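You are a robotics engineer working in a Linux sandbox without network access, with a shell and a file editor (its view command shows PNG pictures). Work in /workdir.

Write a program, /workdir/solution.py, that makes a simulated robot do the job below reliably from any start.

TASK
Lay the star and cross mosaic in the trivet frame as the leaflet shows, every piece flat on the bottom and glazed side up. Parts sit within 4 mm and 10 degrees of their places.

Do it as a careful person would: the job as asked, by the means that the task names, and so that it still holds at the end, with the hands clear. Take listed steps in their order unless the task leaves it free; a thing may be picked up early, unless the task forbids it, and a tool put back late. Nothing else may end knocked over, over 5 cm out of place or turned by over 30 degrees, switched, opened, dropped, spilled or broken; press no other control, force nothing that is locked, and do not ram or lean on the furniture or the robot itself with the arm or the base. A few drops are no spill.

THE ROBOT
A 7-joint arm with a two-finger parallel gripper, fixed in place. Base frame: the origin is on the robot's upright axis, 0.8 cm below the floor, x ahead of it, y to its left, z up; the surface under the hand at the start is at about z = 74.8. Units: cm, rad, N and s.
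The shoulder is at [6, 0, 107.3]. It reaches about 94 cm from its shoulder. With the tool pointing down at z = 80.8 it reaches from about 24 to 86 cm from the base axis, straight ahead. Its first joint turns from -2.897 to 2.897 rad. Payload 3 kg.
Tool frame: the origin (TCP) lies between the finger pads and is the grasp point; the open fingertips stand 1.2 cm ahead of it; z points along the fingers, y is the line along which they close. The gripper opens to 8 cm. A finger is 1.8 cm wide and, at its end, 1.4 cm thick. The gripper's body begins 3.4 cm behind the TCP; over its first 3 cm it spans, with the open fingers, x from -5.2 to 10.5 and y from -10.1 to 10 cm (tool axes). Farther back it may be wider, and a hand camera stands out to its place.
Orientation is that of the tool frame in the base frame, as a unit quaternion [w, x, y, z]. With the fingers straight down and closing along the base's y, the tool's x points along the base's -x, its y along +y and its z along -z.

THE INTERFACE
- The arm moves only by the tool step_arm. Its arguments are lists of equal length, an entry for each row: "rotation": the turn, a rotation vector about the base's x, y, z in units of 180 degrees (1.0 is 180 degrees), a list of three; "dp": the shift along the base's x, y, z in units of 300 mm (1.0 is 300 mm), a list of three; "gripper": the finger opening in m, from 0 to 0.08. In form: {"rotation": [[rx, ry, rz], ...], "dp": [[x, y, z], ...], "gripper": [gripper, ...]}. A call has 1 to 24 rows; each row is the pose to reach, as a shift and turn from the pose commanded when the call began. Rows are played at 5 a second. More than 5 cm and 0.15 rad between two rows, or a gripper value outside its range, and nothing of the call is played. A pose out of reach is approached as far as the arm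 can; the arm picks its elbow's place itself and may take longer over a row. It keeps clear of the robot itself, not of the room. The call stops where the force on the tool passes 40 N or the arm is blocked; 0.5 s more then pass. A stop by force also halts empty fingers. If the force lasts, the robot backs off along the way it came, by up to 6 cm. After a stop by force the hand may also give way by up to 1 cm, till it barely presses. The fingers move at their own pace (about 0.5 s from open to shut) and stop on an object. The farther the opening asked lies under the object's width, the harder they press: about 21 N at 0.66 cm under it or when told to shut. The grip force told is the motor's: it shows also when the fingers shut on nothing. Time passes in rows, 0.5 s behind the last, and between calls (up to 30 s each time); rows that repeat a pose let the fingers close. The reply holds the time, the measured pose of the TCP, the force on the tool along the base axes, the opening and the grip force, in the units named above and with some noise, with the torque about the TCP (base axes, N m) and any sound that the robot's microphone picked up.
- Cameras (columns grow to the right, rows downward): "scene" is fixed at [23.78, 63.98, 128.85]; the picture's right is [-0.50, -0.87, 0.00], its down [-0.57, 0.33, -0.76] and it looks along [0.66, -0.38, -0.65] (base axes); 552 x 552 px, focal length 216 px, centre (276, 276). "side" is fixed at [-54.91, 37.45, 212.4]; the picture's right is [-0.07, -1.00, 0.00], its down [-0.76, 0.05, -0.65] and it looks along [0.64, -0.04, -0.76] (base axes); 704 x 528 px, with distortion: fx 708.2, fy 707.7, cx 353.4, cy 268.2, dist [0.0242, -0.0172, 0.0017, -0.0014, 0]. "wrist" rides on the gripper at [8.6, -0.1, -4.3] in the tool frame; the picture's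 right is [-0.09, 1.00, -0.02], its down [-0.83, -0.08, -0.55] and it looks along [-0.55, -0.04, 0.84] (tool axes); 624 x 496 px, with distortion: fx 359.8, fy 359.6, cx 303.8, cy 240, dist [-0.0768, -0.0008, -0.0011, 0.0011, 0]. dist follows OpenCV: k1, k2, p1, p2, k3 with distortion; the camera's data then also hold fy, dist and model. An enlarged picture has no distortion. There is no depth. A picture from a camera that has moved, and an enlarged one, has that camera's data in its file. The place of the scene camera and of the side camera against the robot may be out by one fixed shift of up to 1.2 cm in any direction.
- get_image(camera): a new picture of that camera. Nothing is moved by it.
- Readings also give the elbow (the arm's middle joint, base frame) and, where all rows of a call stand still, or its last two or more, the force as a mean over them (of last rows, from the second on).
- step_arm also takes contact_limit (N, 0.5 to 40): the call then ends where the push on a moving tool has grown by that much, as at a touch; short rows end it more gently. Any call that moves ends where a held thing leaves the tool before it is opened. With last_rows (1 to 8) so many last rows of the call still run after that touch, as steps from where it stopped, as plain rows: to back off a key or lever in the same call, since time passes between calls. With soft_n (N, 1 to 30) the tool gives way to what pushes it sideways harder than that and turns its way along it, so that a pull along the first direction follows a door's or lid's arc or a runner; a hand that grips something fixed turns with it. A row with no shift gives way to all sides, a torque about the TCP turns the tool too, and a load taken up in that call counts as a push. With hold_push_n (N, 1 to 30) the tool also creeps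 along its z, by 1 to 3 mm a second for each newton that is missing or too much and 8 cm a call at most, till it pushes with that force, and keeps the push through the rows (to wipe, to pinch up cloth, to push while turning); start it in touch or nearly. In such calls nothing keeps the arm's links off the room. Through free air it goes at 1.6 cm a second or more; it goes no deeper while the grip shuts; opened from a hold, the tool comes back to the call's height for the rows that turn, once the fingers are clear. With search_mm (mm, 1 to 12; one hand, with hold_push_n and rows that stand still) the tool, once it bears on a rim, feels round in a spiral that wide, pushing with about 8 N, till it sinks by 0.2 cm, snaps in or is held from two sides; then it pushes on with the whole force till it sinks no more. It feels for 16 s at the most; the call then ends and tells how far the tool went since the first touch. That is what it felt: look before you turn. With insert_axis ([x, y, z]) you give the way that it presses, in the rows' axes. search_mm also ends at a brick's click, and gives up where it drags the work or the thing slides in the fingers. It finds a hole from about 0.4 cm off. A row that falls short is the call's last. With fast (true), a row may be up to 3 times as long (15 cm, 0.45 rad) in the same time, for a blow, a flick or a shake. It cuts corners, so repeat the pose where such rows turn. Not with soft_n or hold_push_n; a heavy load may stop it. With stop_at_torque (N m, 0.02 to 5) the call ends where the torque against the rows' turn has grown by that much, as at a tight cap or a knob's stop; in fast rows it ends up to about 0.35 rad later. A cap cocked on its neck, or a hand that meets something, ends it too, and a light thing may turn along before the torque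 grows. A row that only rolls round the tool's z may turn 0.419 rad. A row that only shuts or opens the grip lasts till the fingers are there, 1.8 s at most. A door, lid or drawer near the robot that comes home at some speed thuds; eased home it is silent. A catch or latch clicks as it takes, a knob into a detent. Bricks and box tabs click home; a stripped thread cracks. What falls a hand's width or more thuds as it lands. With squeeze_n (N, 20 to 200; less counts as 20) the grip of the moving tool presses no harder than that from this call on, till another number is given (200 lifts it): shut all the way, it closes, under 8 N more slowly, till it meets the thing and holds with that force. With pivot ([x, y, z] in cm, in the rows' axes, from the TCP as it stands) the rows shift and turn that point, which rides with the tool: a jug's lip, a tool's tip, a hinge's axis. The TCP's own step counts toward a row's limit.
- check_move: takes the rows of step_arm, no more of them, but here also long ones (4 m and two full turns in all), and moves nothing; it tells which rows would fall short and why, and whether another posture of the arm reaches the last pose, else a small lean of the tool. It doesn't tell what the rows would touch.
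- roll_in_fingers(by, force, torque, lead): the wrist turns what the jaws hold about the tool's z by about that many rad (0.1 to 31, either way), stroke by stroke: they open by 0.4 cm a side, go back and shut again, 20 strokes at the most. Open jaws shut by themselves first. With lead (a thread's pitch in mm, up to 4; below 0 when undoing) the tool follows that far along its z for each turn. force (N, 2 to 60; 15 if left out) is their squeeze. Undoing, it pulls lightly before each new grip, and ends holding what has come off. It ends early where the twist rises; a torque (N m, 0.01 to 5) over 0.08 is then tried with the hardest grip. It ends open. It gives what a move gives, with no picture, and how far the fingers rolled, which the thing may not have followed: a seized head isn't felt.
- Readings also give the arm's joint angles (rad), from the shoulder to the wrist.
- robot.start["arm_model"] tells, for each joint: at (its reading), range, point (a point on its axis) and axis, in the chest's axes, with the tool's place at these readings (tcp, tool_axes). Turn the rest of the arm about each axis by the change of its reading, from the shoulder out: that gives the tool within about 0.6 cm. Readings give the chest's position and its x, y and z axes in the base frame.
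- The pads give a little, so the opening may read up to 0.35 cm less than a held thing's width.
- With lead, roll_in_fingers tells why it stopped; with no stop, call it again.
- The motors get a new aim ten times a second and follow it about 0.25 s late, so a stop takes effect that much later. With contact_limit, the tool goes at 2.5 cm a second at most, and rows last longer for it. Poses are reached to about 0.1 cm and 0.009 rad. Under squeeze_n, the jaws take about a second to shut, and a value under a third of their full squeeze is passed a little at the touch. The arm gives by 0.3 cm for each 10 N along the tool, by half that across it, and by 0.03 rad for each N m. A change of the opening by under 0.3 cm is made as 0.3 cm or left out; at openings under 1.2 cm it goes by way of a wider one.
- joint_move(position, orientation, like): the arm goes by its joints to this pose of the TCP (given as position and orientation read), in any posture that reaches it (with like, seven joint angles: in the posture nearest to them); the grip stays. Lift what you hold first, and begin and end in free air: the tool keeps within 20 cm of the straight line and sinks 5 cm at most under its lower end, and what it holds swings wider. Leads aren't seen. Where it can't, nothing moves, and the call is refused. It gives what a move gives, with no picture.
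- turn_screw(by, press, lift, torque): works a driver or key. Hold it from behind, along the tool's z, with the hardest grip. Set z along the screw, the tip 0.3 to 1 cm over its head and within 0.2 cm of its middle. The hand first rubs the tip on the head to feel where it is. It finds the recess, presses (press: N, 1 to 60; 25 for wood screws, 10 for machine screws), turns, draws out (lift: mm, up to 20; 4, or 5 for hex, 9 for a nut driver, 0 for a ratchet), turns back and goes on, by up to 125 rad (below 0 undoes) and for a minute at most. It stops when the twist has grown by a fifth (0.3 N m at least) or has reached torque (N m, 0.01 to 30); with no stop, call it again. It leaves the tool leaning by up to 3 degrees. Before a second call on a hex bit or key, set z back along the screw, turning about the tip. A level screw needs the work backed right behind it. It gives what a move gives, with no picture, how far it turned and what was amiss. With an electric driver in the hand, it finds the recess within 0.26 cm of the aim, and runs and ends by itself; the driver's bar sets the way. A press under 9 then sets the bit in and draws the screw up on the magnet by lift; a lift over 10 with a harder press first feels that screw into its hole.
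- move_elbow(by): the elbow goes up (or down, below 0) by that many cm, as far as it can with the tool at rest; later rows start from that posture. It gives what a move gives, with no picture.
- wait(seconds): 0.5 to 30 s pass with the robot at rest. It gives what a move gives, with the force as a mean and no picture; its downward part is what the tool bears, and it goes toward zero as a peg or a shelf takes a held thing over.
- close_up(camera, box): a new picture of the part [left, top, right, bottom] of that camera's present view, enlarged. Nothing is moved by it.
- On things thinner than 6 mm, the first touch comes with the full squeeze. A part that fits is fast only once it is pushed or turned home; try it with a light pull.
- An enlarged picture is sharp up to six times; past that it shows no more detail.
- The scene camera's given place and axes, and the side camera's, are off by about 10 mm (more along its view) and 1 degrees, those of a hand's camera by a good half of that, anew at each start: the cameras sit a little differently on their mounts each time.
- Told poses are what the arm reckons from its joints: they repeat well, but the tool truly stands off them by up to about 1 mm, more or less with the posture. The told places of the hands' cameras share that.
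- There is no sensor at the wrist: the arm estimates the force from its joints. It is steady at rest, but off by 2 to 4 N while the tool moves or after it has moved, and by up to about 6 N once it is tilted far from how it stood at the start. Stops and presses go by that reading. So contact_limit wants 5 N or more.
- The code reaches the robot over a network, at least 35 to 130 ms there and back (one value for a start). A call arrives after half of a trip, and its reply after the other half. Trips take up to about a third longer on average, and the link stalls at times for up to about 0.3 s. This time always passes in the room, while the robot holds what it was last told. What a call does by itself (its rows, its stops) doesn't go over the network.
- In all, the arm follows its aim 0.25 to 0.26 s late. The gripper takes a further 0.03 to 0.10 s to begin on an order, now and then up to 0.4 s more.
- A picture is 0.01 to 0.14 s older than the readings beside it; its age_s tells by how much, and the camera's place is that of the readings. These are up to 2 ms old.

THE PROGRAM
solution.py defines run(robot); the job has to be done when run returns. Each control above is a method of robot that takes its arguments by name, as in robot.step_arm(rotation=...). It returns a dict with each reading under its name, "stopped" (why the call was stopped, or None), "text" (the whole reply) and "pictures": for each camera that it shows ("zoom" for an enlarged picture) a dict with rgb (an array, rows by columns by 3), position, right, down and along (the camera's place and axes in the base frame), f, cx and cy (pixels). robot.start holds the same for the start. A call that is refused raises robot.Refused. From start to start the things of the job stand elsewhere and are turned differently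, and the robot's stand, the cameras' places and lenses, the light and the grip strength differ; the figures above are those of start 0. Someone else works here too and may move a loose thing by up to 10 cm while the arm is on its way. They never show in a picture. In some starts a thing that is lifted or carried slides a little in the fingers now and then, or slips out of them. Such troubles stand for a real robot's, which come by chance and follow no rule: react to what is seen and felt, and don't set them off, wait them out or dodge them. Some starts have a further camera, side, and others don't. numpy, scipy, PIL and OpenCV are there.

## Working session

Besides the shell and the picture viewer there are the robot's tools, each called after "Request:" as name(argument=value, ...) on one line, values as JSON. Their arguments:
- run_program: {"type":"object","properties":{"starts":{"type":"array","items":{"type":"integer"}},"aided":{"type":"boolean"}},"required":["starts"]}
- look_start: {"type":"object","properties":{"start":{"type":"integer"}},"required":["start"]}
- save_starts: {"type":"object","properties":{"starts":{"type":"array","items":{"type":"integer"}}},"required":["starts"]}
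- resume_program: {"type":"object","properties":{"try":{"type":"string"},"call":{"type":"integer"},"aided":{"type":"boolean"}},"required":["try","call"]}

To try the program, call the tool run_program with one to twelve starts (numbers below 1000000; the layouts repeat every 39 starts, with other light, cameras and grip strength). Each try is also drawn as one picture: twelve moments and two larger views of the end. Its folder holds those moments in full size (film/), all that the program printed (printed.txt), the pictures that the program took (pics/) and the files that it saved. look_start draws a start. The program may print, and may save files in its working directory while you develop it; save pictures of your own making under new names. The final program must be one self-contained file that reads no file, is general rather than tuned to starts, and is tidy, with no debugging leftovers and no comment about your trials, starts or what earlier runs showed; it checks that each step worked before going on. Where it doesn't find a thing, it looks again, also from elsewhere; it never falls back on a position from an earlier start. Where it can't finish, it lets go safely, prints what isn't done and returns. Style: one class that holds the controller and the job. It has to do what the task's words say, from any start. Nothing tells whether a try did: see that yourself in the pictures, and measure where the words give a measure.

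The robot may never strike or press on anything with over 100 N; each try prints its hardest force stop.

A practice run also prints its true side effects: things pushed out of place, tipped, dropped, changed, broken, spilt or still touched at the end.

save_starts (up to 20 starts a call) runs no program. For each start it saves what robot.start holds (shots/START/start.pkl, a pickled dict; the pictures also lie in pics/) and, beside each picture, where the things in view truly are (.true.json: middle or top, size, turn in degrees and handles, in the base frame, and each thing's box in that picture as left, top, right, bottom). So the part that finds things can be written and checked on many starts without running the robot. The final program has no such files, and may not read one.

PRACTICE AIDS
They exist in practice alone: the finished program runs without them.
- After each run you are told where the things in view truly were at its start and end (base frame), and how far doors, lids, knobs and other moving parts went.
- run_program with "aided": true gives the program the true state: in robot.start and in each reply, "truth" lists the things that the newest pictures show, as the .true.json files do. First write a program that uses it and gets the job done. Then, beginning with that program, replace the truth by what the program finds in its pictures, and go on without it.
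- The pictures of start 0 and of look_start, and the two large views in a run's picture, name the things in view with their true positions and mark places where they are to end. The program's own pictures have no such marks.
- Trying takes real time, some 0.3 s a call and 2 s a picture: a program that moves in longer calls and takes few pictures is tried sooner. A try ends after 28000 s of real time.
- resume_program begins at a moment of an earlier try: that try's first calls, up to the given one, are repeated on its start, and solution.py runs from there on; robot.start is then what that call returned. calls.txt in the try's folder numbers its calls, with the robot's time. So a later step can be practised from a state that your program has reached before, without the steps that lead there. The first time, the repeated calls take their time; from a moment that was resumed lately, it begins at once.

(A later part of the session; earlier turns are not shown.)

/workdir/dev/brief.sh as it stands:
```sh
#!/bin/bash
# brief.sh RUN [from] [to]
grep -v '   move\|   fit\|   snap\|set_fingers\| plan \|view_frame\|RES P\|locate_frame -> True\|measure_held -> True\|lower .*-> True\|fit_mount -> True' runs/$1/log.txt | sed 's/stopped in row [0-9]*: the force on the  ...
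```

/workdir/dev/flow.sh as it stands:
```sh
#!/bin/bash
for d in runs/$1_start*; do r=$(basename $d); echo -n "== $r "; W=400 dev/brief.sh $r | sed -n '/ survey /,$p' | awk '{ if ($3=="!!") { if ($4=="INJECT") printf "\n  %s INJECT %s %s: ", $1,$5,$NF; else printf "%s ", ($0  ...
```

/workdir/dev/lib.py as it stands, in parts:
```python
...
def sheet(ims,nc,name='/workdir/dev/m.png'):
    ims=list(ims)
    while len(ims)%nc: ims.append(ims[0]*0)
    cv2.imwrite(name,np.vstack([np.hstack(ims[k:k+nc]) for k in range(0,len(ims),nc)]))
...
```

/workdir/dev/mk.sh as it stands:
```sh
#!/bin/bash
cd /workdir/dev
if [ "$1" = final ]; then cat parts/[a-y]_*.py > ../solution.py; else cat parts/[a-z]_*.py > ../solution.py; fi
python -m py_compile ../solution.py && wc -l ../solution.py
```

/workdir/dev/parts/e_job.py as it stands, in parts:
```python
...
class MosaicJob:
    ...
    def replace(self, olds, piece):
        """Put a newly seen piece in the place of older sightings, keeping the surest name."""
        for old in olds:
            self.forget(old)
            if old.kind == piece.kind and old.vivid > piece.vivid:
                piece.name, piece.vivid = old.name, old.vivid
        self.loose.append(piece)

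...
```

View /workdir/dev/m.png

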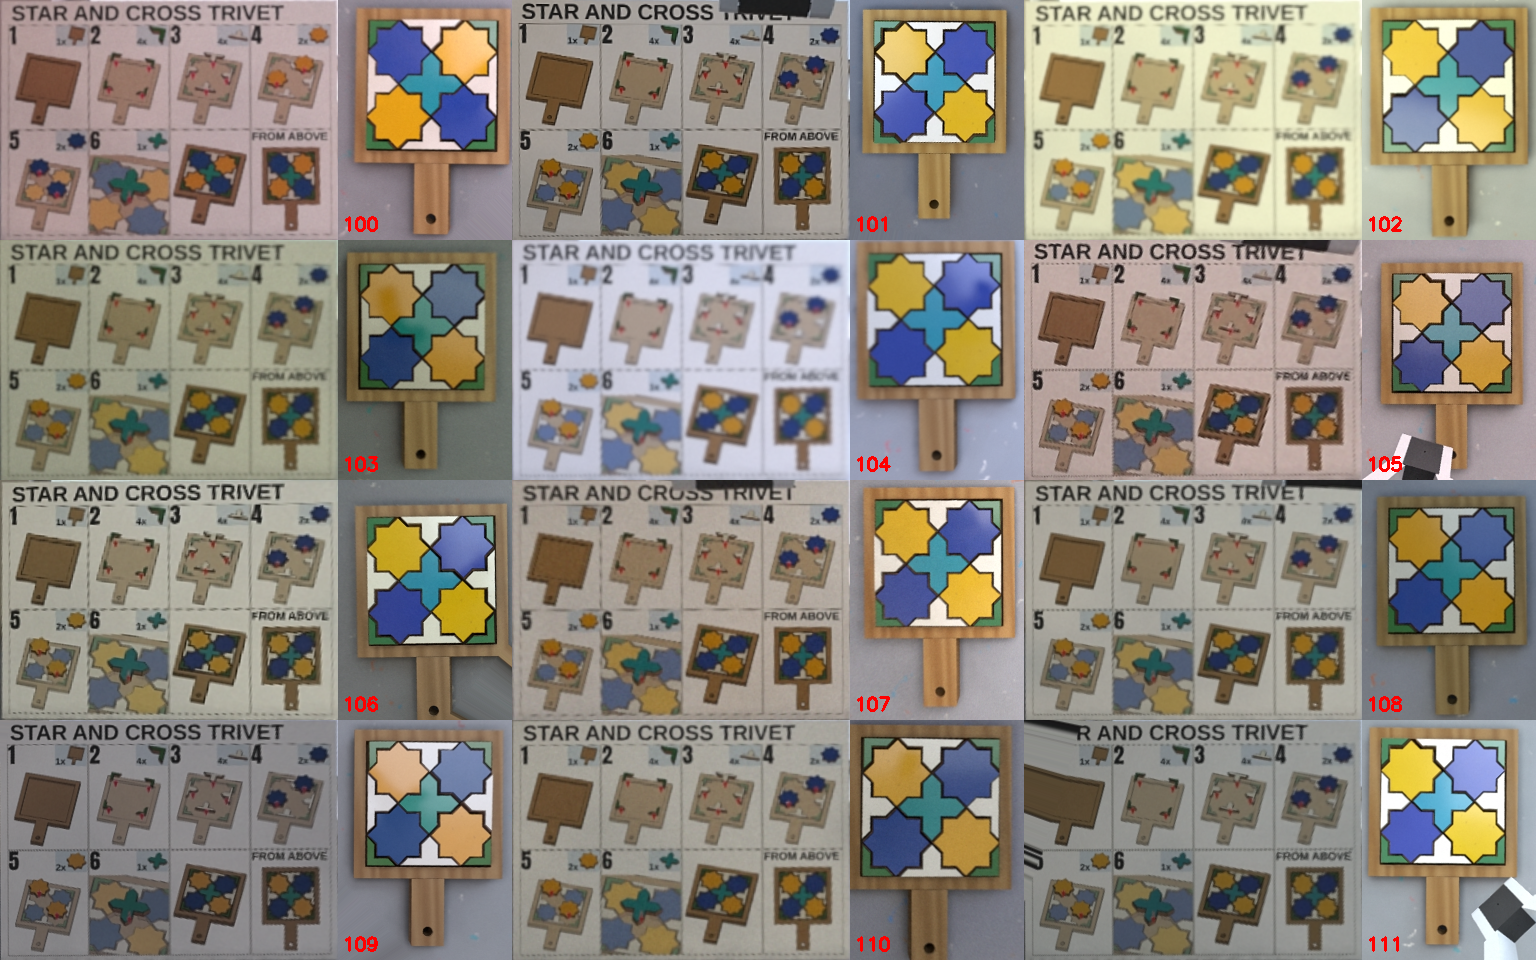

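```bash
cd /workdir && cat > dev/pattern.py <<'E'
import sys,glob,re
for d in sorted(glob.glob(f'/workdir/runs/{sys.argv[1]}_start*')):
    L=[l.split() for l in open(d+'/calls.txt')]
    s=''.join({'step_arm':'.','wait':'w','get_image':'I','close_up':'z','move_elbow':'e','joint_move':'J'}[l[3]] for l in L)
    print(d.split('/')[-1],'stop-then-move at',[(m.start()+1,L[m.start()][1]) for m in re.finditer(r'(?<!J)w\.',s)],'joint moves',s.count('J'),'reviews',len(re.findall('z{13}',s))//2)
    if len(sys.argv)>2 and d.endswith(tuple(sys.argv[2:])): print(re.sub(r'\.+',lambda m:str(len(m.group())),s.replace('wI','I').replace('wz','Z').replace('z'*13,'[R]')))
E
python dev/pattern.py 034 79; python dev/pattern.py 035 111 100 108 110
```

```text
034_start72 stop-then-move at [] joint moves 0 reviews 1
034_start76 stop-then-move at [] joint moves 0 reviews 1
034_start78 stop-then-move at [] joint moves 0 reviews 1
034_start79 stop-then-move at [(376, '494.9'), (422, '548.8')] joint moves 0 reviews 1
1I1I1I1I2eI1I6I1I1I1I1I1I1I1I1I1I4I7ZI5Z3Iz2I7ZI5Z3Iz6Iz2I7ZI5Z3Iz3I6Z5I6I6I9ZI5Z3Iz7Iz1e1I7ZI5Z3Iz2I7ZI5Z3Iz4I6ZI5Z3Iz2I6ZI5wZ3Iz3I6ZI5Z3Iz3I6w2I1I3I6ZI5Z3Iz2I6w2I2I3I6ZI5Z3Iz2I7ZI5Z3Iz2I6ZI5Z3Iz6I[R]7I[R]1I
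034_start80 stop-then-move at [(339, '405.5')] joint moves 0 reviews 3
034_start81 stop-then-move at [] joint moves 0 reviews 1
035_start100 stop-then-move at [] joint moves 0 reviews 1
1I1I1I1I2I1I6I1I1I1I1I1I1I1I1I1I2I7ZI5Z3Iz6Iz2I7ZI5Z3Iz6Iz1e2e1I5e2ZI5Z3Iz6Iz2I6Z5I1I1e1I5e1ZI5Z3Iz3e1I7ZI5Z3Iz2I6ZI5Z3Iz2I8eZI5wZ3Iz3e1I7eZI5Z3Iz3I6ZI5Z3Iz2I6ZI5Z3Iz2I7ZI5Z3Iz3I7ZI5Z3Iz3I7ZI5Z3Iz1I[R]1I[R]1
035_start101 stop-then-move at [] joint moves 0 reviews 1
035_start102 stop-then-move at [] joint moves 0 reviews 1
035_start103 stop-then-move at [] joint moves 0 reviews 1
035_start104 stop-then-move at [] joint moves 0 reviews 1
035_start105 stop-then-move at [] joint moves 0 reviews 1
035_start106 stop-then-move at [] joint moves 0 reviews 1
035_start107 stop-then-move at [] joint moves 0 reviews 1
035_start108 stop-then-move at [(363, '483.3'), (385, '520.3')] joint moves 0 reviews 1
1I1I1I1I2I1I6I1I1I1I1I1I1I1I1I1I3I6ZI5Z3Iz2I7ZI5Z3Iz6Iz2I7ZI5Z3Iz2I7ZI5Z3Iz3I7ZI5wZ3Iz2e1I6ZI5Z3Iz3I5e1ZI5wZ3Iz3I7eZI5Z3Iz3I6ZI5Z3Iz2e1eI7ZI5Z3Iz3I4w2I2e1I4I5w2I2I2I7ZI5Z3Iz2I6ZI5Z3Iz2I7ZI5Z3Iz1I[R]2eI[R]1
035_start109 stop-then-move at [] joint moves 0 reviews 1
035_start110 stop-then-move at [] joint moves 0 reviews 1
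1I1I1I1I1I2eI1I6I1I1I1I1I1I1I1I1I1I3I7ZI5Z3Iz6Iz2e1I7ZI5Z3Iz6Iz2I6e1ZI5Z3Iz6Iz2I6ZI5Z3Iz6Iz2I6ZI5wZ3Iz2I7eZI5Z3Iz3I7ZI5Z3Iz3I5Z5I1I3I7eZI5Z3Iz2I7ZI5Z3Iz2I6ZI5Z3Iz2I7ZI5Z3Iz2I7ZI5Z3Iz2I7ZI5Z3Iz1I[R]1I[R]1
035_start111 stop-then-move at [] joint moves 0 reviews 5
1I1I1I1I1I1I2I1I6I1I1I1I1I1I1I1I1I1I3I2I2I2I7ZI5Z3Iz7Iz2I7ZI5Z3Iz2I7ZI5Z3Iz6Iz2I7ZI5Z3Iz6Iz3I6ZI5Z3Iz3I6ZI5wZ3Iz2I7e1ZI5Z3Iz3I7ZI2Z5I[R]2I[R]1I2I6Iz3I6ZI5Z3Iz4I7ZI5Z3Iz2I6ZI5Z3Iz2I6ZI5Z3Iz2I6ZI5Z3Iz2I6ZI5Z3Iz1I[R]2I[R]1I[R]2I[R]1I1I1I1I1I1I1I1I1I1I1I1I1I1I1I1I1I1I2I[R]1I[R]1I2I1I[R]5I[R]1
```

```bash
cd /workdir && cat > dev/sheet.py <<'E'
# sheet.py RUN NCOLS SCALE i j k...: pictures by their index in the run
import sys,glob,cv2,numpy as np
d=sys.argv[1]; P=sorted([p for p in glob.glob(f'/workdir/runs/{d}/pics/*.png') if not p.split('/')[-1].startswith('000')],key=lambda p:int(p.split('/')[-1].split('_')[0]))
L=[l.split() for l in open(f'/workdir/runs/{d}/calls.txt') if 'get_image' in l or 'close_up' in l]
if len(sys.argv)==2: print(' '.join(f'{i}:c{l[0]}' for i,l in enumerate(L) if l[3]=='get_image')); sys.exit()
n=int(sys.argv[2]); sc=float(sys.argv[3]); ims=[]
for i in map(int,sys.argv[4:]):
    im=cv2.resize(cv2.imread(P[i]),(int(624*sc),int(496*sc)),interpolation=cv2.INTER_AREA); cv2.putText(im,f'{i} c{L[i][0]}',(4,18),0,0.55,(0,0,255),2); ims.append(im)
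while len(ims)%n: ims.append(0*ims[0])
cv2.imwrite('/workdir/dev/m.png',np.vstack([np.hstack(ims[i:i+n]) for i in range(0,len(ims),n)]))
E
python dev/sheet.py 035_start111; python dev/sheet.py 035_start108; python dev/sheet.py 035_start100; python dev/sheet.py 035_start110
```

```text
0:c3 1:c6 2:c9 3:c12 4:c15 5:c18 6:c22 7:c25 8:c33 9:c36 10:c39 11:c42 12:c45 13:c48 14:c51 15:c54 16:c57 17:c60 18:c65 19:c69 20:c73 21:c77 23:c88 25:c100 27:c110 29:c115 31:c126 33:c138 35:c143 37:c154 39:c166 41:c175 43:c180 45:c191 47:c203 49:c212 51:c218 53:c228 55:c240 57:c246 59:c256 61:c269 63:c274 65:c287 67:c299 69:c305 71:c316 73:c327 87:c344 101:c360 102:c364 103:c372 105:c378 107:c388 109:c400 111:c407 113:c418 115:c430 117:c435 119:c445 121:c457 123:c462 125:c472 127:c484 129:c489 131:c499 133:c511 135:c516 137:c526 139:c538 141:c542 155:c559 169:c575 183:c592 197:c608 198:c611 199:c614 200:c617 201:c620 202:c623 203:c626 204:c629 205:c632 206:c635 207:c638 208:c641 209:c644 210:c647 211:c650 212:c653 213:c656 214:c659 215:c663 229:c679 243:c695 244:c699 245:c702 259:c722
0:c3 1:c6 2:c9 3:c12 4:c16 5:c19 6:c27 7:c30 8:c33 9:c36 10:c39 11:c42 12:c45 13:c48 14:c51 15:c54 16:c59 18:c69 20:c81 22:c86 24:c97 26:c109 28:c118 30:c123 32:c134 34:c146 36:c151 38:c162 40:c174 42:c180 44:c191 46:c204 48:c211 50:c221 52:c233 54:c239 56:c250 58:c263 60:c269 62:c281 64:c293 66:c299 68:c309 70:c321 72:c329 74:c340 76:c352 78:c358 79:c367 80:c373 81:c379 82:c389 83:c393 84:c397 86:c408 88:c420 90:c425 92:c435 94:c447 96:c452 98:c463 100:c475 102:c479 116:c497
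0:c3 1:c6 2:c9 3:c12 4:c16 5:c19 6:c27 7:c30 8:c33 9:c36 10:c39 11:c42 12:c45 13:c48 14:c51 15:c54 16:c58 18:c69 20:c81 22:c90 24:c95 26:c106 28:c118 30:c127 32:c136 34:c148 36:c160 38:c169 40:c174 42:c189 43:c192 44:c197 46:c208 48:c220 50:c228 52:c239 54:c251 56:c256 58:c266 60:c278 62:c283 64:c296 66:c309 68:c317 70:c329 72:c341 74:c347 76:c357 78:c369 80:c374 82:c384 84:c396 86:c401 88:c412 90:c424 92:c430 94:c441 96:c453 98:c459 100:c470 102:c482 104:c486 118:c502
0:c3 1:c6 2:c9 3:c12 4:c15 5:c20 6:c23 7:c31 8:c34 9:c37 10:c40 11:c43 12:c46 13:c49 14:c52 15:c55 16:c58 17:c63 19:c74 21:c86 23:c95 25:c102 27:c113 29:c125 31:c134 33:c139 35:c151 37:c163 39:c172 41:c177 43:c187 45:c199 47:c208 49:c213 51:c223 53:c236 55:c241 57:c253 59:c265 61:c271 63:c282 65:c294 67:c300 69:c314 70:c317 71:c322 73:c334 75:c346 77:c351 79:c362 81:c374 83:c379 85:c389 87:c401 89:c406 91:c417 93:c429 95:c434 97:c445 99:c457 101:c462 103:c473 105:c485 107:c489 121:c505
```

```bash
cd /workdir && python dev/sheet.py 035_start111 4 0.62 18 21 71 72 73 87 101 102 103 141 155 169 183 215 229 259
```

```text
(no output)
```

View /workdir/dev/m.png

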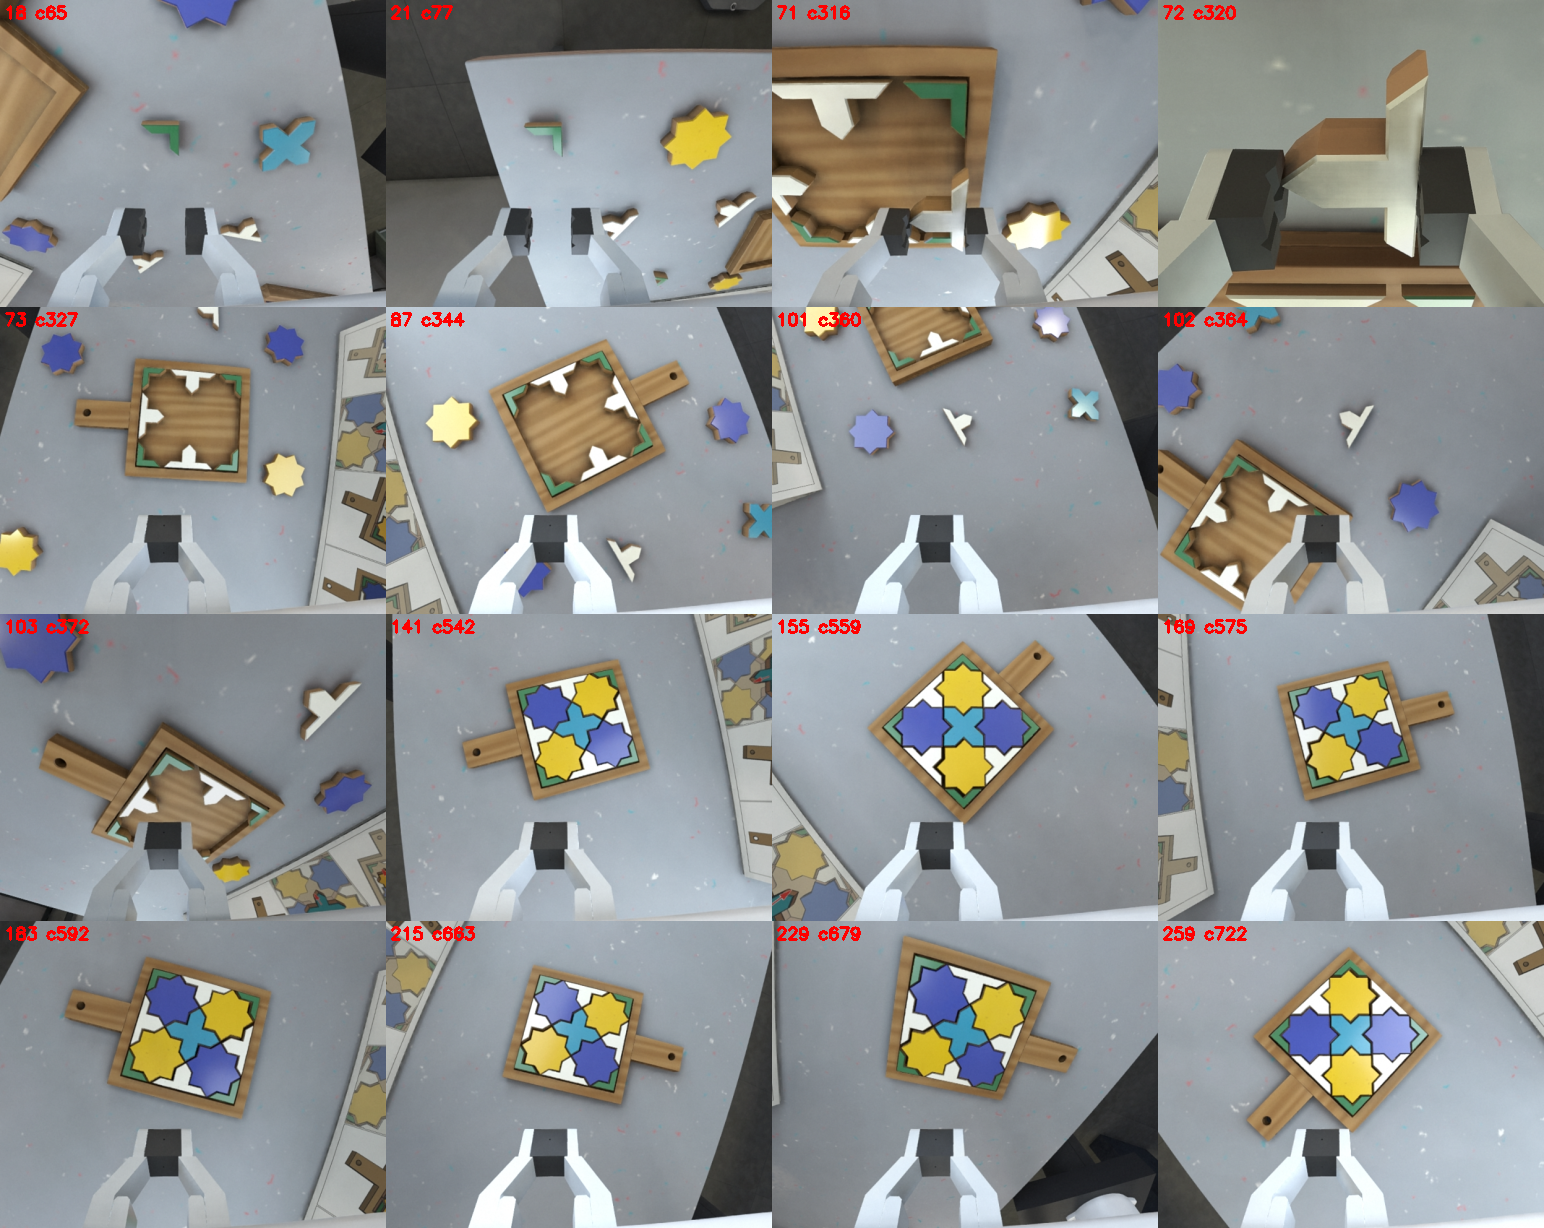

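```bash
cd /workdir && mkdir -p dev/old/v10 && cp dev/parts/* dev/old/v10/ && cp solution.py dev/old/v10/solution_final.py && python dev/sheet.py 035_start108 4 0.62 78 79 80 81 82 83 84 86 && cp dev/m.png dev/m108.png && dev/mk.sh
```

```text
1729 ../solution.py
```

Request:
run_program(starts=[111,102], aided=true)

```text
start 111: the program ran to its end; ended at 1158 s after 1214 calls; force stops 0; side effects: none; picture: runs/037_start111/film.png
truly, at the start (base frame, cm): trivet frame middle [61.2, 18.3, 75.5], turned -32.0 degrees; corner piece middle [54.2, 53.0, 75.3], turned -13.0 degrees; edge piece middle [79.7, -3.0, 75.3], turned -159.0 degrees; star piece middle [46.3, 10.4, 75.3], turned -48.0 degrees; corner piece middle [77.0, -16.1, 75.3], turned -43.0 degrees; edge piece middle [33.9, 31.4, 75.3], turned 174.0 degrees; star piece middle [67.4, -6.9, 75.3], turned -169.0 degrees; corner piece middle [46.4, 21.6, 75.3], turned 14.0 degrees; edge piece middle [45.4, 41.3, 75.3], turned -114.0 degrees; star piece middle [59.6, 39.3, 75.3], turned 166.0 degrees; corner piece middle [84.0, 15.4, 75.3], turned -67.0 degrees; edge piece middle [68.4, 5.4, 75.3], turned -157.0 degrees; star piece middle [75.8, 29.1, 75.3], turned -56.0 degrees; cross piece middle [35.8, 19.6, 75.3], turned 162.0 degrees; number five tile middle [18.7, 51.4, 79.5], turned -13.0 degrees; sprig tile middle [11.5, 53.2, 79.5], turned -13.0 degrees
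truly, at the end (base frame, cm): trivet frame middle [61.2, 18.3, 75.5], turned -32.0 degrees; corner piece middle [56.2, 19.9, 76.1], turned -32.0 degrees; edge piece middle [60.5, 17.2, 76.1], turned -32.0 degrees; star piece middle [67.5, 22.3, 76.1], turned -32.0 degrees; corner piece middle [64.7, 14.6, 76.1], turned 58.0 degrees; edge piece middle [65.6, 25.6, 76.1], turned 147.0 degrees; star piece middle [64.0, 16.8, 76.1], turned -77.0 degrees; corner piece middle [61.6, 28.2, 76.1], turned -123.0 degrees; edge piece middle [67.3, 18.8, 76.1], turned 58.0 degrees; star piece middle [58.6, 20.3, 76.1], turned 148.0 degrees; corner piece middle [69.7, 22.9, 76.1], turned 148.0 degrees; edge piece middle [59.1, 23.9, 76.1], turned -122.0 degrees; star piece middle [62.1, 25.8, 76.1], turned -77.0 degrees; cross piece middle [63.2, 21.3, 76.1], turned 57.0 degrees; leaflet middle [84.8, 43.8, 88.5], turned -38.0 degrees
All pieces lie flat, at most 1.7 mm off their places.
worst mm/dz/deg [2.  0.1 1. ]
cpu 105 pics 581 stops 8 MB 227

start 102: the program ran to its end; ended at 645 s after 531 calls; force stops 0; side effects: none; picture: runs/037_start102/film.png
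truly, at the start (base frame, cm): trivet frame middle [53.3, 34.4, 74.1], turned 151.0 degrees; corner piece middle [80.9, 24.4, 73.8], turned 60.0 degrees; edge piece middle [40.7, 46.0, 73.8], turned -42.0 degrees; star piece middle [28.7, 50.8, 73.8], turned -85.0 degrees; corner piece middle [48.1, 10.0, 73.8], turned -47.0 degrees; edge piece middle [51.5, 68.7, 73.8], turned -15.0 degrees; star piece middle [56.4, 4.3, 73.8], turned -112.0 degrees; corner piece middle [19.6, 37.2, 73.8], turned 126.0 degrees; edge piece middle [33.2, 33.7, 73.8], turned -142.0 degrees; star piece middle [30.2, 40.0, 73.8], turned -156.0 degrees; corner piece middle [39.5, 63.5, 73.8], turned 100.0 degrees; edge piece middle [67.2, 2.8, 73.8], turned -26.0 degrees; star piece middle [61.6, 13.4, 73.8], turned -136.0 degrees; cross piece middle [44.2, 15.0, 73.8], turned -147.0 degrees; number five tile middle [5.7, 58.5, 78.2], turned -30.0 degrees; leaflet middle [76.8, 48.4, 85.9], turned -44.0 degrees
truly, at the end (base frame, cm): trivet frame middle [53.3, 34.4, 74.1], turned 151.0 degrees; corner piece middle [58.5, 33.1, 74.7], turned 151.0 degrees; edge piece middle [49.0, 26.7, 74.7], turned -29.0 degrees; star piece middle [56.0, 32.4, 74.7], turned -74.0 degrees; corner piece middle [49.4, 38.2, 74.7], turned -119.0 degrees; edge piece middle [54.0, 35.6, 74.7], turned 151.0 degrees; star piece middle [50.1, 35.7, 74.7], turned -119.0 degrees; corner piece middle [44.4, 29.2, 74.7], turned -28.0 degrees; edge piece middle [47.0, 33.5, 74.7], turned -120.0 degrees; star piece middle [46.9, 29.8, 74.7], turned -164.0 degrees; corner piece middle [53.4, 24.2, 74.7], turned 61.0 degrees; edge piece middle [55.8, 28.5, 74.7], turned 61.0 degrees; star piece middle [52.8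, 26.5, 74.7], turned -119.0 degrees; cross piece middle [51.4, 31.1, 74.7], turned 151.0 degrees; leaflet middle [76.8, 48.4, 85.9], turned -44.0 degrees; number five tile middle [5.7, 58.5, 78.2], turned -30.0 degrees
All pieces lie flat, at most 1.7 mm off their places.
worst mm/dz/deg [2.6 0.2 1. ]
cpu 36 pics 156 stops 2 MB 213
```

View /workdir/dev/m108.png

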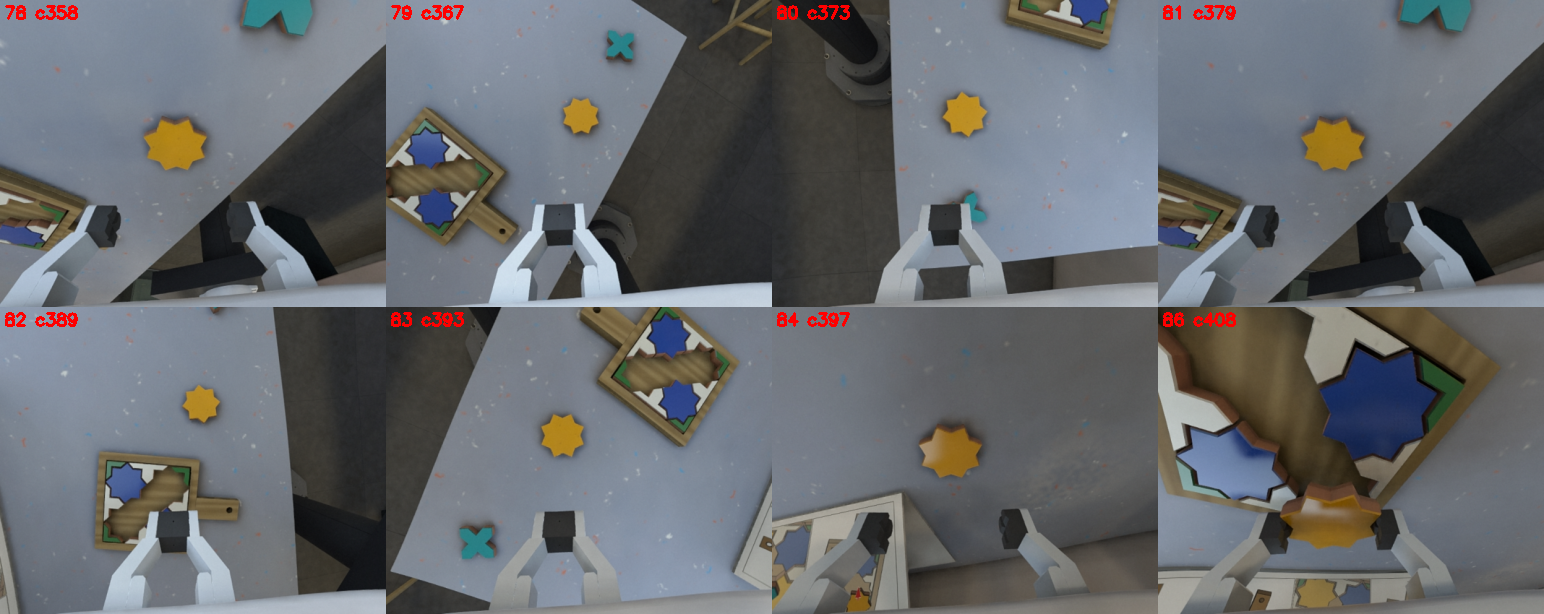

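```bash
cd /workdir && dev/flow.sh 037; grep "inspect.*RES None" runs/037_start111/log.txt | cut -c1-200; grep "inspect.*RES Pempty" runs/037_start111/log.txt | awk '$1>600' | cut -c1-200 | head -50
```

```text
== 037_start102 survey13 . . take-F look_for . . . . . SHOVE look_for take SLIPOUT lay-F RL . . . . . . review 
== 037_start111 survey13 take-F look_for take locate_frame lay-F put_down RL . take-F locate_frame look_for . take-F look_for . slide . slide . take stop lay take stop lay . . . SLIPOUT take-F look_for . . take SLIPOUT lay-F look_for . review stop slide locate_frame inspect inspect inspect inspect review review search locate_frame inspect inspect inspect review stop slide stop slide slide locate_frame locate_frame inspect inspect inspect review search locate_frame locate_frame inspect inspect review inspect inspect RL RL search locate_frame locate_frame inspect inspect inspect inspect inspect inspect inspect inspect review review search review search inspect inspect inspect review review search slide slide review 
 796.4 c663 inspect corner 1 [view181, view195] RES None dz 0.45 FIT [ 0.37 -2.43 -4.   -0.16  0.06  0.03] [1. 1.] [0.58 0.92] off 0
 796.4 c664 inspect corner 2 [view182, view196] RES None dz 0.39 FIT [-1.99 -1.16 -2.94 -0.07  0.32  0.01] [1. 1.] [0.91 0.6 ] off 0
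 796.4 c667 inspect edge 5 [view185, view199] RES None dz 0.58 FIT [ 0.47 -2.85 -3.44 -0.78 -0.13  0.05] [1. 1.] [0.92 0.62] off 0
 796.4 c670 inspect blue star 8 [view188, view202] RES None dz 0.00 FIT [-2.89  2.34  0.    0.    0.   -0.05] [1. 1.] [0.34 0.89] off 0
 830.6 c734 inspect corner 3 [view239, view253] RES None dz 0.42 FIT [ 2.12  1.62  3.94 -0.06 -0.09  0.01] [1. 1.] [0.54 1.  ] off 0
 830.6 c739 inspect blue star 8 [view244, view258] RES None dz 0.19 FIT [ 0.06  0.58 -1.55 -0.01  0.12 -0.06] [1. 1.] [0.42 0.94] off 0
 830.6 c743 inspect cross 12 [view248, view262] RES None dz 0.13 FIT [ 0.28 -0.26 -0.7  -0.11 -0.19  0.03] [1. 1.] [0.92 0.39] off 0
 895.8 c805 inspect edge 5 [view277, view291] RES None dz 0.47 FIT [-0.22 -2.25 -2.55 -0.69 -0.07  0.04] [1. 1.] [0.94 0.66] off 0
 895.8 c810 inspect yellow star 10 [view282, view296] RES None dz 0.20 FIT [-0.57 -0.    0.41  0.04  0.53  0.05] [1. 1.] [0.76 0.45] off 0
 895.8 c811 inspect yellow star 11 [view283, view297] RES None dz 0.17 FIT [ 0.65 -0.18 -1.14  0.04 -0.2  -0.  ] [1. 1.] [0.89 0.44] off 0
 927.5 c848 inspect corner 3 [view305, view319] RES None dz 0.44 FIT [ 1.69  2.15  4.43 -0.01  0.   -0.03] [1. 1.] [0.49 1.  ] off 0
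 927.5 c851 inspect edge 6 [view308, view322] RES None dz 0.40 FIT [-0.46  1.83  3.71  0.01 -0.11 -0.  ] [1. 1.] [0.67 0.99] off 0
1008.9 c934 inspect corner 1 [view349, view363] RES None dz 0.47 FIT [ 0.84 -2.29 -3.31 -0.47 -0.01  0.04] [1. 1.] [0.56 0.9 ] off 0
1008.9 c935 inspect corner 2 [view350, view364] RES None dz 0.45 FIT [-0.87 -0.44 -2.76  0.01  0.57 -0.04] [1. 1.] [0.95 0.64] off 0
1070.2 c1023 inspect corner 1 [view411, view425] RES None dz 0.00 FIT [ 4.4   1.7   0.    0.    0.   -0.04] [1. 1.] [0.85 0.5 ] off 0
1070.2 c1024 inspect corner 2 [view412, view426] RES None dz 0.00 FIT [-0.47  2.44  0.    0.    0.   -0.18] [1. 1.] [0.58 0.78] off 0
1070.2 c1025 inspect corner 3 [view413, view427] RES None dz 0.55 FIT [-0.91 -0.86 -2.39 -1.06 -0.21  0.01] [1. 1.] [0.67 0.89] off 0
1070.2 c1027 inspect edge 5 [view415, view429] RES None dz 0.65 FIT [ 0.14 -4.4  -3.93 -0.83  0.05 -0.03] [1. 1.] [0.65 0.86] off 0
1070.2 c1028 inspect edge 6 [view416, view430] RES None dz 0.50 FIT [-2.62 -1.37 -3.6  -0.32  0.47 -0.13] [1. 1.] [0.48 0.79] off 0
1070.2 c1030 inspect blue star 8 [view418, view432] RES None dz 0.25 FIT [ 0.28  0.46 -1.53  0.11 -0.31 -0.06] [1. 1.] [0.82 0.45] off 0
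1070.2 c1032 inspect yellow star 10 [view420, view434] RES None dz 0.29 FIT [-0.69  0.34 -1.8  -0.    0.38  0.05] [1. 1.] [0.78 0.39] off 0
1070.2 c1033 inspect yellow star 11 [view421, view435] RES None dz 0.00 FIT [-2.58  4.17  0.    0.    0.    0.04] [1. 1.] [0.83 0.41] off 0
1105.0 c1121 inspect corner 3 [view497, view511] RES None dz 0.50 FIT [ 0.38  1.59  3.58  0.52  0.56 -0.27] [1. 1.] [0.99 0.73] off 0
1105.0 c1124 inspect edge 6 [view500, view514] RES None dz 0.45 FIT [ 0.48  0.03  4.01 -1.17 -0.22  0.09] [1. 1.] [0.94 0.78] off 0
1105.0 c1128 inspect yellow star 10 [view504, view518] RES None dz 0.39 FIT [ 0.28 -0.44  2.31  0.36  0.36 -0.01] [1. 1.] [0.91 0.56] off 0
 895.8 c808 inspect blue star 8 [view280, view294] RES Pempty dz 0.12 FIT [-0.32  0.   -0.11  0.11  0.35 -0.03] [1. 1.] [0.93 0.51] off 0
 895.8 c812 inspect cross 12 [view284, view298] RES Pempty dz 0.12 FIT [ 0.22  0.03 -0.34  0.14 -0.29  0.01] [1. 1.] [0.85 0.43] off 0
 927.5 c850 inspect edge 5 [view307, view321] RES Pempty dz 0.00 FIT [-3.16  0.11  0.    0.    0.   -0.05] [1. 1.] [0.97 0.25] off 0
 927.5 c853 inspect blue star 8 [view310, view324] RES Pempty dz 0.00 FIT [ 4.17  4.12  0.    0.    0.   -0.11] [1. 1.] [0.91 0.44] off 0
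 927.5 c855 inspect yellow star 10 [view312, view326] RES Pempty dz 0.18 FIT [-0.4   0.25  0.66  0.17  0.37 -0.02] [1. 1.] [0.93 0.49] off 0
 927.5 c856 inspect yellow star 11 [view313, view327] RES Pempty dz 0.15 FIT [ 0.17 -0.61 -1.   -0.13  0.09 -0.07] [1. 1.] [0.94 0.44] off 0
 927.5 c857 inspect cross 12 [view314, view328] RES Pempty dz 0.32 FIT [-0.32 -0.27  1.24 -0.66  0.36 -0.05] [1. 1.] [0.91 0.38] off 0
1008.9 c938 inspect edge 5 [view353, view367] RES Pempty dz 0.47 FIT [ 0.01 -1.14 -2.4  -0.74 -0.13  0.03] [1. 1.] [0.76 0.81] off 0
1008.9 c939 inspect edge 6 [view354, view368] RES Pempty dz 0.40 FIT [-1.06 -0.18 -0.2  -0.15  1.28 -0.16] [1. 1.] [0.86 0.38] off 0
1008.9 c941 inspect blue star 8 [view356, view370] RES Pempty dz 0.14 FIT [-0.05  0.05 -0.66 -0.    0.25 -0.03] [1. 1.] [0.85 0.4 ] off 0
1008.9 c943 inspect yellow star 10 [view358, view372] RES Pempty dz 0.17 FIT [-0.22  0.04 -0.03  0.04  0.53  0.02] [1. 1.] [0.79 0.4 ] off 0
1008.9 c944 inspect yellow star 11 [view359, view373] RES Pempty dz 0.19 FIT [-0.38 -1.57 -1.32 -0.03 -0.2   0.03] [1. 1.] [0.84 0.51] off 0
1008.9 c945 inspect cross 12 [view360, view374] RES Pempty dz 0.00 FIT [-2.7  -0.    0.    0.    0.   -0.07] [1. 1.] [0.91 0.46] off 0
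1081.3 c1059 inspect edge 5 [view443, view457] RES Pempty dz 0.31 FIT [ 0.03 -1.7  -1.4  -0.56  0.05 -0.1 ] [1. 1.] [0.78 0.7 ] off 0
1081.3 c1060 inspect edge 6 [view444, view458] RES Pempty dz 0.50 FIT [ 0.51 -0.01  4.46 -1.39 -0.24  0.04] [1. 1.] [0.94 0.76] off 0
1081.3 c1062 inspect blue star 8 [view446, view460] RES Pempty dz 0.00 FIT [ 1.42 -3.01  0.    0.    0.   -0.16] [1. 1.] [0.94 0.46] off 0
1081.3 c1064 inspect yellow star 10 [view448, view462] RES Pempty dz 0.42 FIT [ 0.08 -0.69  2.31  0.31  0.56 -0.03] [1. 1.] [0.84 0.67] off 0
```

```bash
cd /workdir && grep -E "fit_mount|touch_floor" runs/037_start111/log.txt | cut -c1-220; grep -E "fit frame|locate_frame|snap view" runs/037_start111/log.txt | awk '{ if ($3=="snap") v=$4; else print v, $0 }' | cut -c1-130 | awk '$2<60 || ($2>700 && $2<935)' | grep -v "0. 0. 0. 0. 0. 0." | head -70; cat dev/show.py
```

```text
  35.9 c25 fit_mount -> True 4 P(0.32 0.89 -0.56 y1.6 t0.4) P(63.13 21.46 74.72 y-34.2 t0.0) 1.0048
  48.2 c30 touch_floor -> 75.48
  50.1 c33 fit_mount -> True 5 P(0.17 0.94 -0.58 y0.9 t0.2) P(63.12 21.48 74.68 y-33.5 t0.0) 1.0073
view4   18.6 c15    fit frame [-0.67  5.17 -6.23 -0.01  0.08  0.01] [1.] [0.98]
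view4   18.6 c15    fit frame [-1.14 -0.66 -0.25 -0.01  0.08  0.2 ] [1.] [0.98]
view4   18.6 c15    fit frame [-0.11  1.27 -0.2   0.02 -0.08 -0.07] [1.] [0.78]
view5   23.2 c18    fit frame [-1.89  0.68 -3.32  0.03  0.03  0.05] [1.] [0.99]
view5   23.2 c18    fit frame [-0.72  0.01 -3.16  0.03  0.03  0.25] [1.] [0.99]
view5   23.2 c18    fit frame [ 0.05 -0.38 -3.13  0.02 -0.03 -0.16] [1.] [0.86]
view6   31.6 c22    fit frame [-3.54 -1.18 -3.75  0.09  0.07  0.03] [1.] [0.42]
view6   31.6 c22    fit frame [-1.33 -0.45 -3.8   0.08  0.1   0.22] [1.] [0.99]
view6   31.6 c22    fit frame [-0.38  0.26 -3.79  0.09 -0.09 -0.18] [0.96] [0.88]
view7   35.9 c25    fit frame [ 9.58 -2.09 11.82  0.08  0.14  0.01] [1.] [0.51]
view7   35.9 c25    fit frame [ 1.26  1.74  1.1   0.11  0.02 -0.34] [1.] [0.99]
view7   35.9 c25    fit frame [ 1.23 -0.9   1.12  0.03 -0.1  -0.19] [0.97] [0.91]
view8   50.1 c33    fit frame [-0.89 -0.1  -0.29  0.02  0.05 -0.02] [0.8] [0.97]
view8   50.1 c33    fit frame [-2.03  1.24  1.6   0.02  0.08 -0.07] [0.88] [0.67]
view8   50.1 c33    fit frame [-2.51 -0.43 -3.76 -0.07  0.09 -0.2 ] [1.] [0.56]
view142  717.9 c568    fit frame [ 0.49 -1.24  0.04  0.    0.    0.04] [0.4] [0.98]
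view142  717.9 c568 locate_frame -> True P(63.01 21.29 74.65 y-33.3 t0.0)
view145  740.2 c584    fit frame [ 0.92  1.35 -0.1   0.    0.   -0.04] [0.46] [0.78]
view145  740.2 c584    fit frame [ 1.43 -2.1  -0.09  0.    0.   -0.01] [0.45] [0.81]
view145  740.2 c584    fit frame [-2.14 -1.26 -0.04  0.    0.   -0.  ] [0.43] [0.78]
view145  740.2 c584    fit frame [-1.3   2.32  0.02  0.    0.   -0.01] [0.51] [0.68]
view145  740.2 c584 locate_frame -> True P(63.16 21.35 74.64 y-33.5 t0.0)
view147  752.4 c596    fit frame [-0.65  0.19 -0.08  0.    0.    0.01] [0.62] [0.94]
view147  752.4 c596 locate_frame -> True P(63.11 21.40 74.63 y-33.5 t0.0)
view149  756.6 c600    fit frame [ 0.56  2.22  0.08  0.    0.   -0.02] [0.57] [0.67]
view149  756.6 c600    fit frame [ 0.08  0.07  0.09  0.    0.   -0.03] [0.57] [0.7]
view149  756.6 c600    fit frame [ 0.06  0.18  0.04  0.    0.   -0.01] [0.57] [0.59]
view149  756.6 c600    fit frame [0.03 1.22 0.03 0.   0.   0.01] [0.57] [0.56]
view149  756.6 c600 locate_frame -> True P(63.28 21.56 74.64 y-33.6 t0.0)
view163  764.9 c617    fit frame [-2.38 -2.12 -0.09  0.    0.    0.01] [0.61] [0.74]
view163  764.9 c617    fit frame [-0.13  0.1  -0.14  0.    0.    0.  ] [0.55] [0.78]
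view163  764.9 c617    fit frame [ 0.06 -0.07 -0.07  0.    0.    0.03] [0.55] [0.61]
view163  764.9 c617    fit frame [ 0.32 -0.2  -0.18  0.    0.   -0.03] [0.55] [0.69]
view163  764.9 c617 locate_frame -> True P(62.97 21.51 74.63 y-33.5 t0.0)
view177  782.4 c639    fit frame [ 1.76 -1.08  0.04  0.    0.    0.03] [0.29] [0.97]
view177  782.4 c639 locate_frame -> True P(63.05 21.33 74.63 y-33.3 t0.0)
view179  785.8 c643    fit frame [-0.89  0.96 -0.09  0.    0.   -0.01] [0.62] [0.96]
view179  785.8 c643 locate_frame -> True P(63.03 21.46 74.63 y-33.4 t0.0)
view193  796.4 c661    fit frame [ 1.72  2.06  0.06  0.    0.   -0.03] [0.65] [0.63]
view193  796.4 c661    fit frame [ 0.02 -0.03  0.08  0.    0.   -0.03] [0.57] [0.61]
view193  796.4 c661    fit frame [ 0.14  0.13  0.04  0.    0.   -0.01] [0.54] [0.54]
view193  796.4 c661    fit frame [-0.52  1.45  0.05  0.    0.    0.03] [0.58] [0.56]
view193  796.4 c661 locate_frame -> False P(63.03 21.46 74.63 y-33.4 t0.0)
view207  802.8 c677    fit frame [ 1.72  1.1   0.09  0.    0.   -0.03] [0.72] [0.75]
view207  802.8 c677    fit frame [ 0.07  0.08  0.09  0.    0.   -0.02] [0.72] [0.77]
view207  802.8 c677    fit frame [ 0.36  0.09  0.06  0.    0.   -0.  ] [0.71] [0.69]
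view207  802.8 c677    fit frame [ 0.44  0.59  0.09  0.    0.   -0.08] [0.71] [0.65]
view207  802.8 c677 locate_frame -> True P(63.24 21.45 74.63 y-33.6 t0.0)
view221  814.5 c697    fit frame [-1.92 -0.51 -0.23  0.    0.    0.05] [0.77] [0.92]
view221  814.5 c697 locate_frame -> True P(63.05 21.52 74.61 y-33.3 t0.0)
view235  821.3 c713    fit frame [-0.84 -0.2  -0.24  0.    0.   -0.01] [0.57] [0.96]
view235  821.3 c713 locate_frame -> True P(62.97 21.55 74.59 y-33.4 t0.0)
view249  830.6 c730    fit frame [ 3.09  0.49  0.06  0.    0.   -0.05] [0.64] [0.62]
view249  830.6 c730    fit frame [-0.22 -0.15  0.07  0.    0.   -0.01] [0.55] [0.57]
view249  830.6 c730    fit frame [-0.7   0.1   0.04  0.    0.   -0.03] [0.55] [0.52]
view249  830.6 c730    fit frame [-2.13  0.02  0.03  0.    0.    0.04] [0.62] [0.55]
view249  830.6 c730 locate_frame -> False P(62.97 21.55 74.59 y-33.4 t0.0)
view263  847.0 c752    fit frame [ 3.09 -1.4   0.01  0.    0.   -0.06] [0.59] [0.9]
view263  847.0 c752 locate_frame -> True P(63.15 21.26 74.59 y-33.7 t0.0)
view265  859.1 c762    fit frame [ 0.43  1.83  0.04  0.    0.   -0.  ] [0.41] [0.82]
view265  859.1 c762    fit frame [ 0.08  0.02 -0.    0.    0.   -0.05] [0.39] [0.82]
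view265  859.1 c762    fit frame [0.37 0.26 0.06 0.   0.   0.01] [0.34] [0.75]
view265  859.1 c762    fit frame [0.02 0.49 0.01 0.   0.   0.01] [0.29] [0.76]
view265  859.1 c762 locate_frame -> True P(63.29 21.39 74.59 y-33.7 t0.0)
view267  871.3 c771    fit frame [-2.78 -0.55 -0.08  0.    0.    0.02] [0.39] [0.94]
view267  871.3 c771 locate_frame -> True P(63.02 21.50 74.58 y-33.6 t0.0)
view269  875.1 c775    fit frame [-0.21  1.9   0.03  0.    0.    0.09] [0.61] [0.55]
view269  875.1 c775    fit frame [0.1  0.12 0.02 0.   0.   0.06] [0.61] [0.55]
view269  875.1 c775    fit frame [-1.22  0.26 -0.    0.    0.    0.03] [0.61] [0.48]
view269  875.1 c775    fit frame [0.04 1.73 0.02 0.   0.   0.  ] [0.64] [0.45]
# show.py RUN ncols scale i j k ... : views of a run with the frame/held/laid outlines drawn
exec(open('/workdir/dev/lib.py').read())
def vw(p):
    v=make_view(p['picture'],p['correction']); v.tool=p['tool']; v.gap=p['gap']; paint_fingers(v,v.tool,v.gap,0.6 if p['held'] else FINGERTIP); return v
class Lazy(dict):
    def __missing__(self,k):
        if k!='rgb': raise KeyError(k)
        return cv2.imread(self['file'])[...,::-1].copy()
def loadrun(r):
    f=glob.glob('/workdir/runs/%s*/log.pkl'%r)[0] if '_' not in r else '/workdir/runs/%s/log.pkl'%r
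    P,S=pickle.load(open(f,'rb'))
    for n,p in enumerate(P):
        if 'rgb' not in p['picture']: p['picture']=Lazy(p['picture'],file=f[:-7]+'v%03d.png'%n)
    return P,S
if __name__=='__main__' and sys.argv[0].endswith('show.py'):
    P,S=loadrun(sys.argv[1]); k=float(sys.argv[3]); ims=[]
    for a in sys.argv[4:]:
        i=int(a.rstrip('d')); p=P[i]; im=cv2.resize(p['picture']['rgb'][...,::-1],None,fx=k*624/p['picture']['rgb'].shape[1],fy=k*624/p['picture']['rgb'].shape[1],interpolation=cv2.INTER_AREA)
        kk=im.shape[1]/p['picture']['rgb'].shape[1]
        if a.endswith('d'):
            v=vw(p); cov=p['laid']+([(p['held'][0],p['tool']@p['held'][1])] if p['held'] else [])
            draw(im,v,'frame',p['frame'],kk,sight=sight_of(v,'frame',cov))
            for kind,pose in cov: draw(im,v,kind,pose,kk)
        im=cv2.resize(im,(int(624*k),int(496*k))); cv2.putText(im,str(i),(4,18),0,0.6,(0,255,255),2); ims.append(im)
    sheet(ims,int(sys.argv[2]))
```

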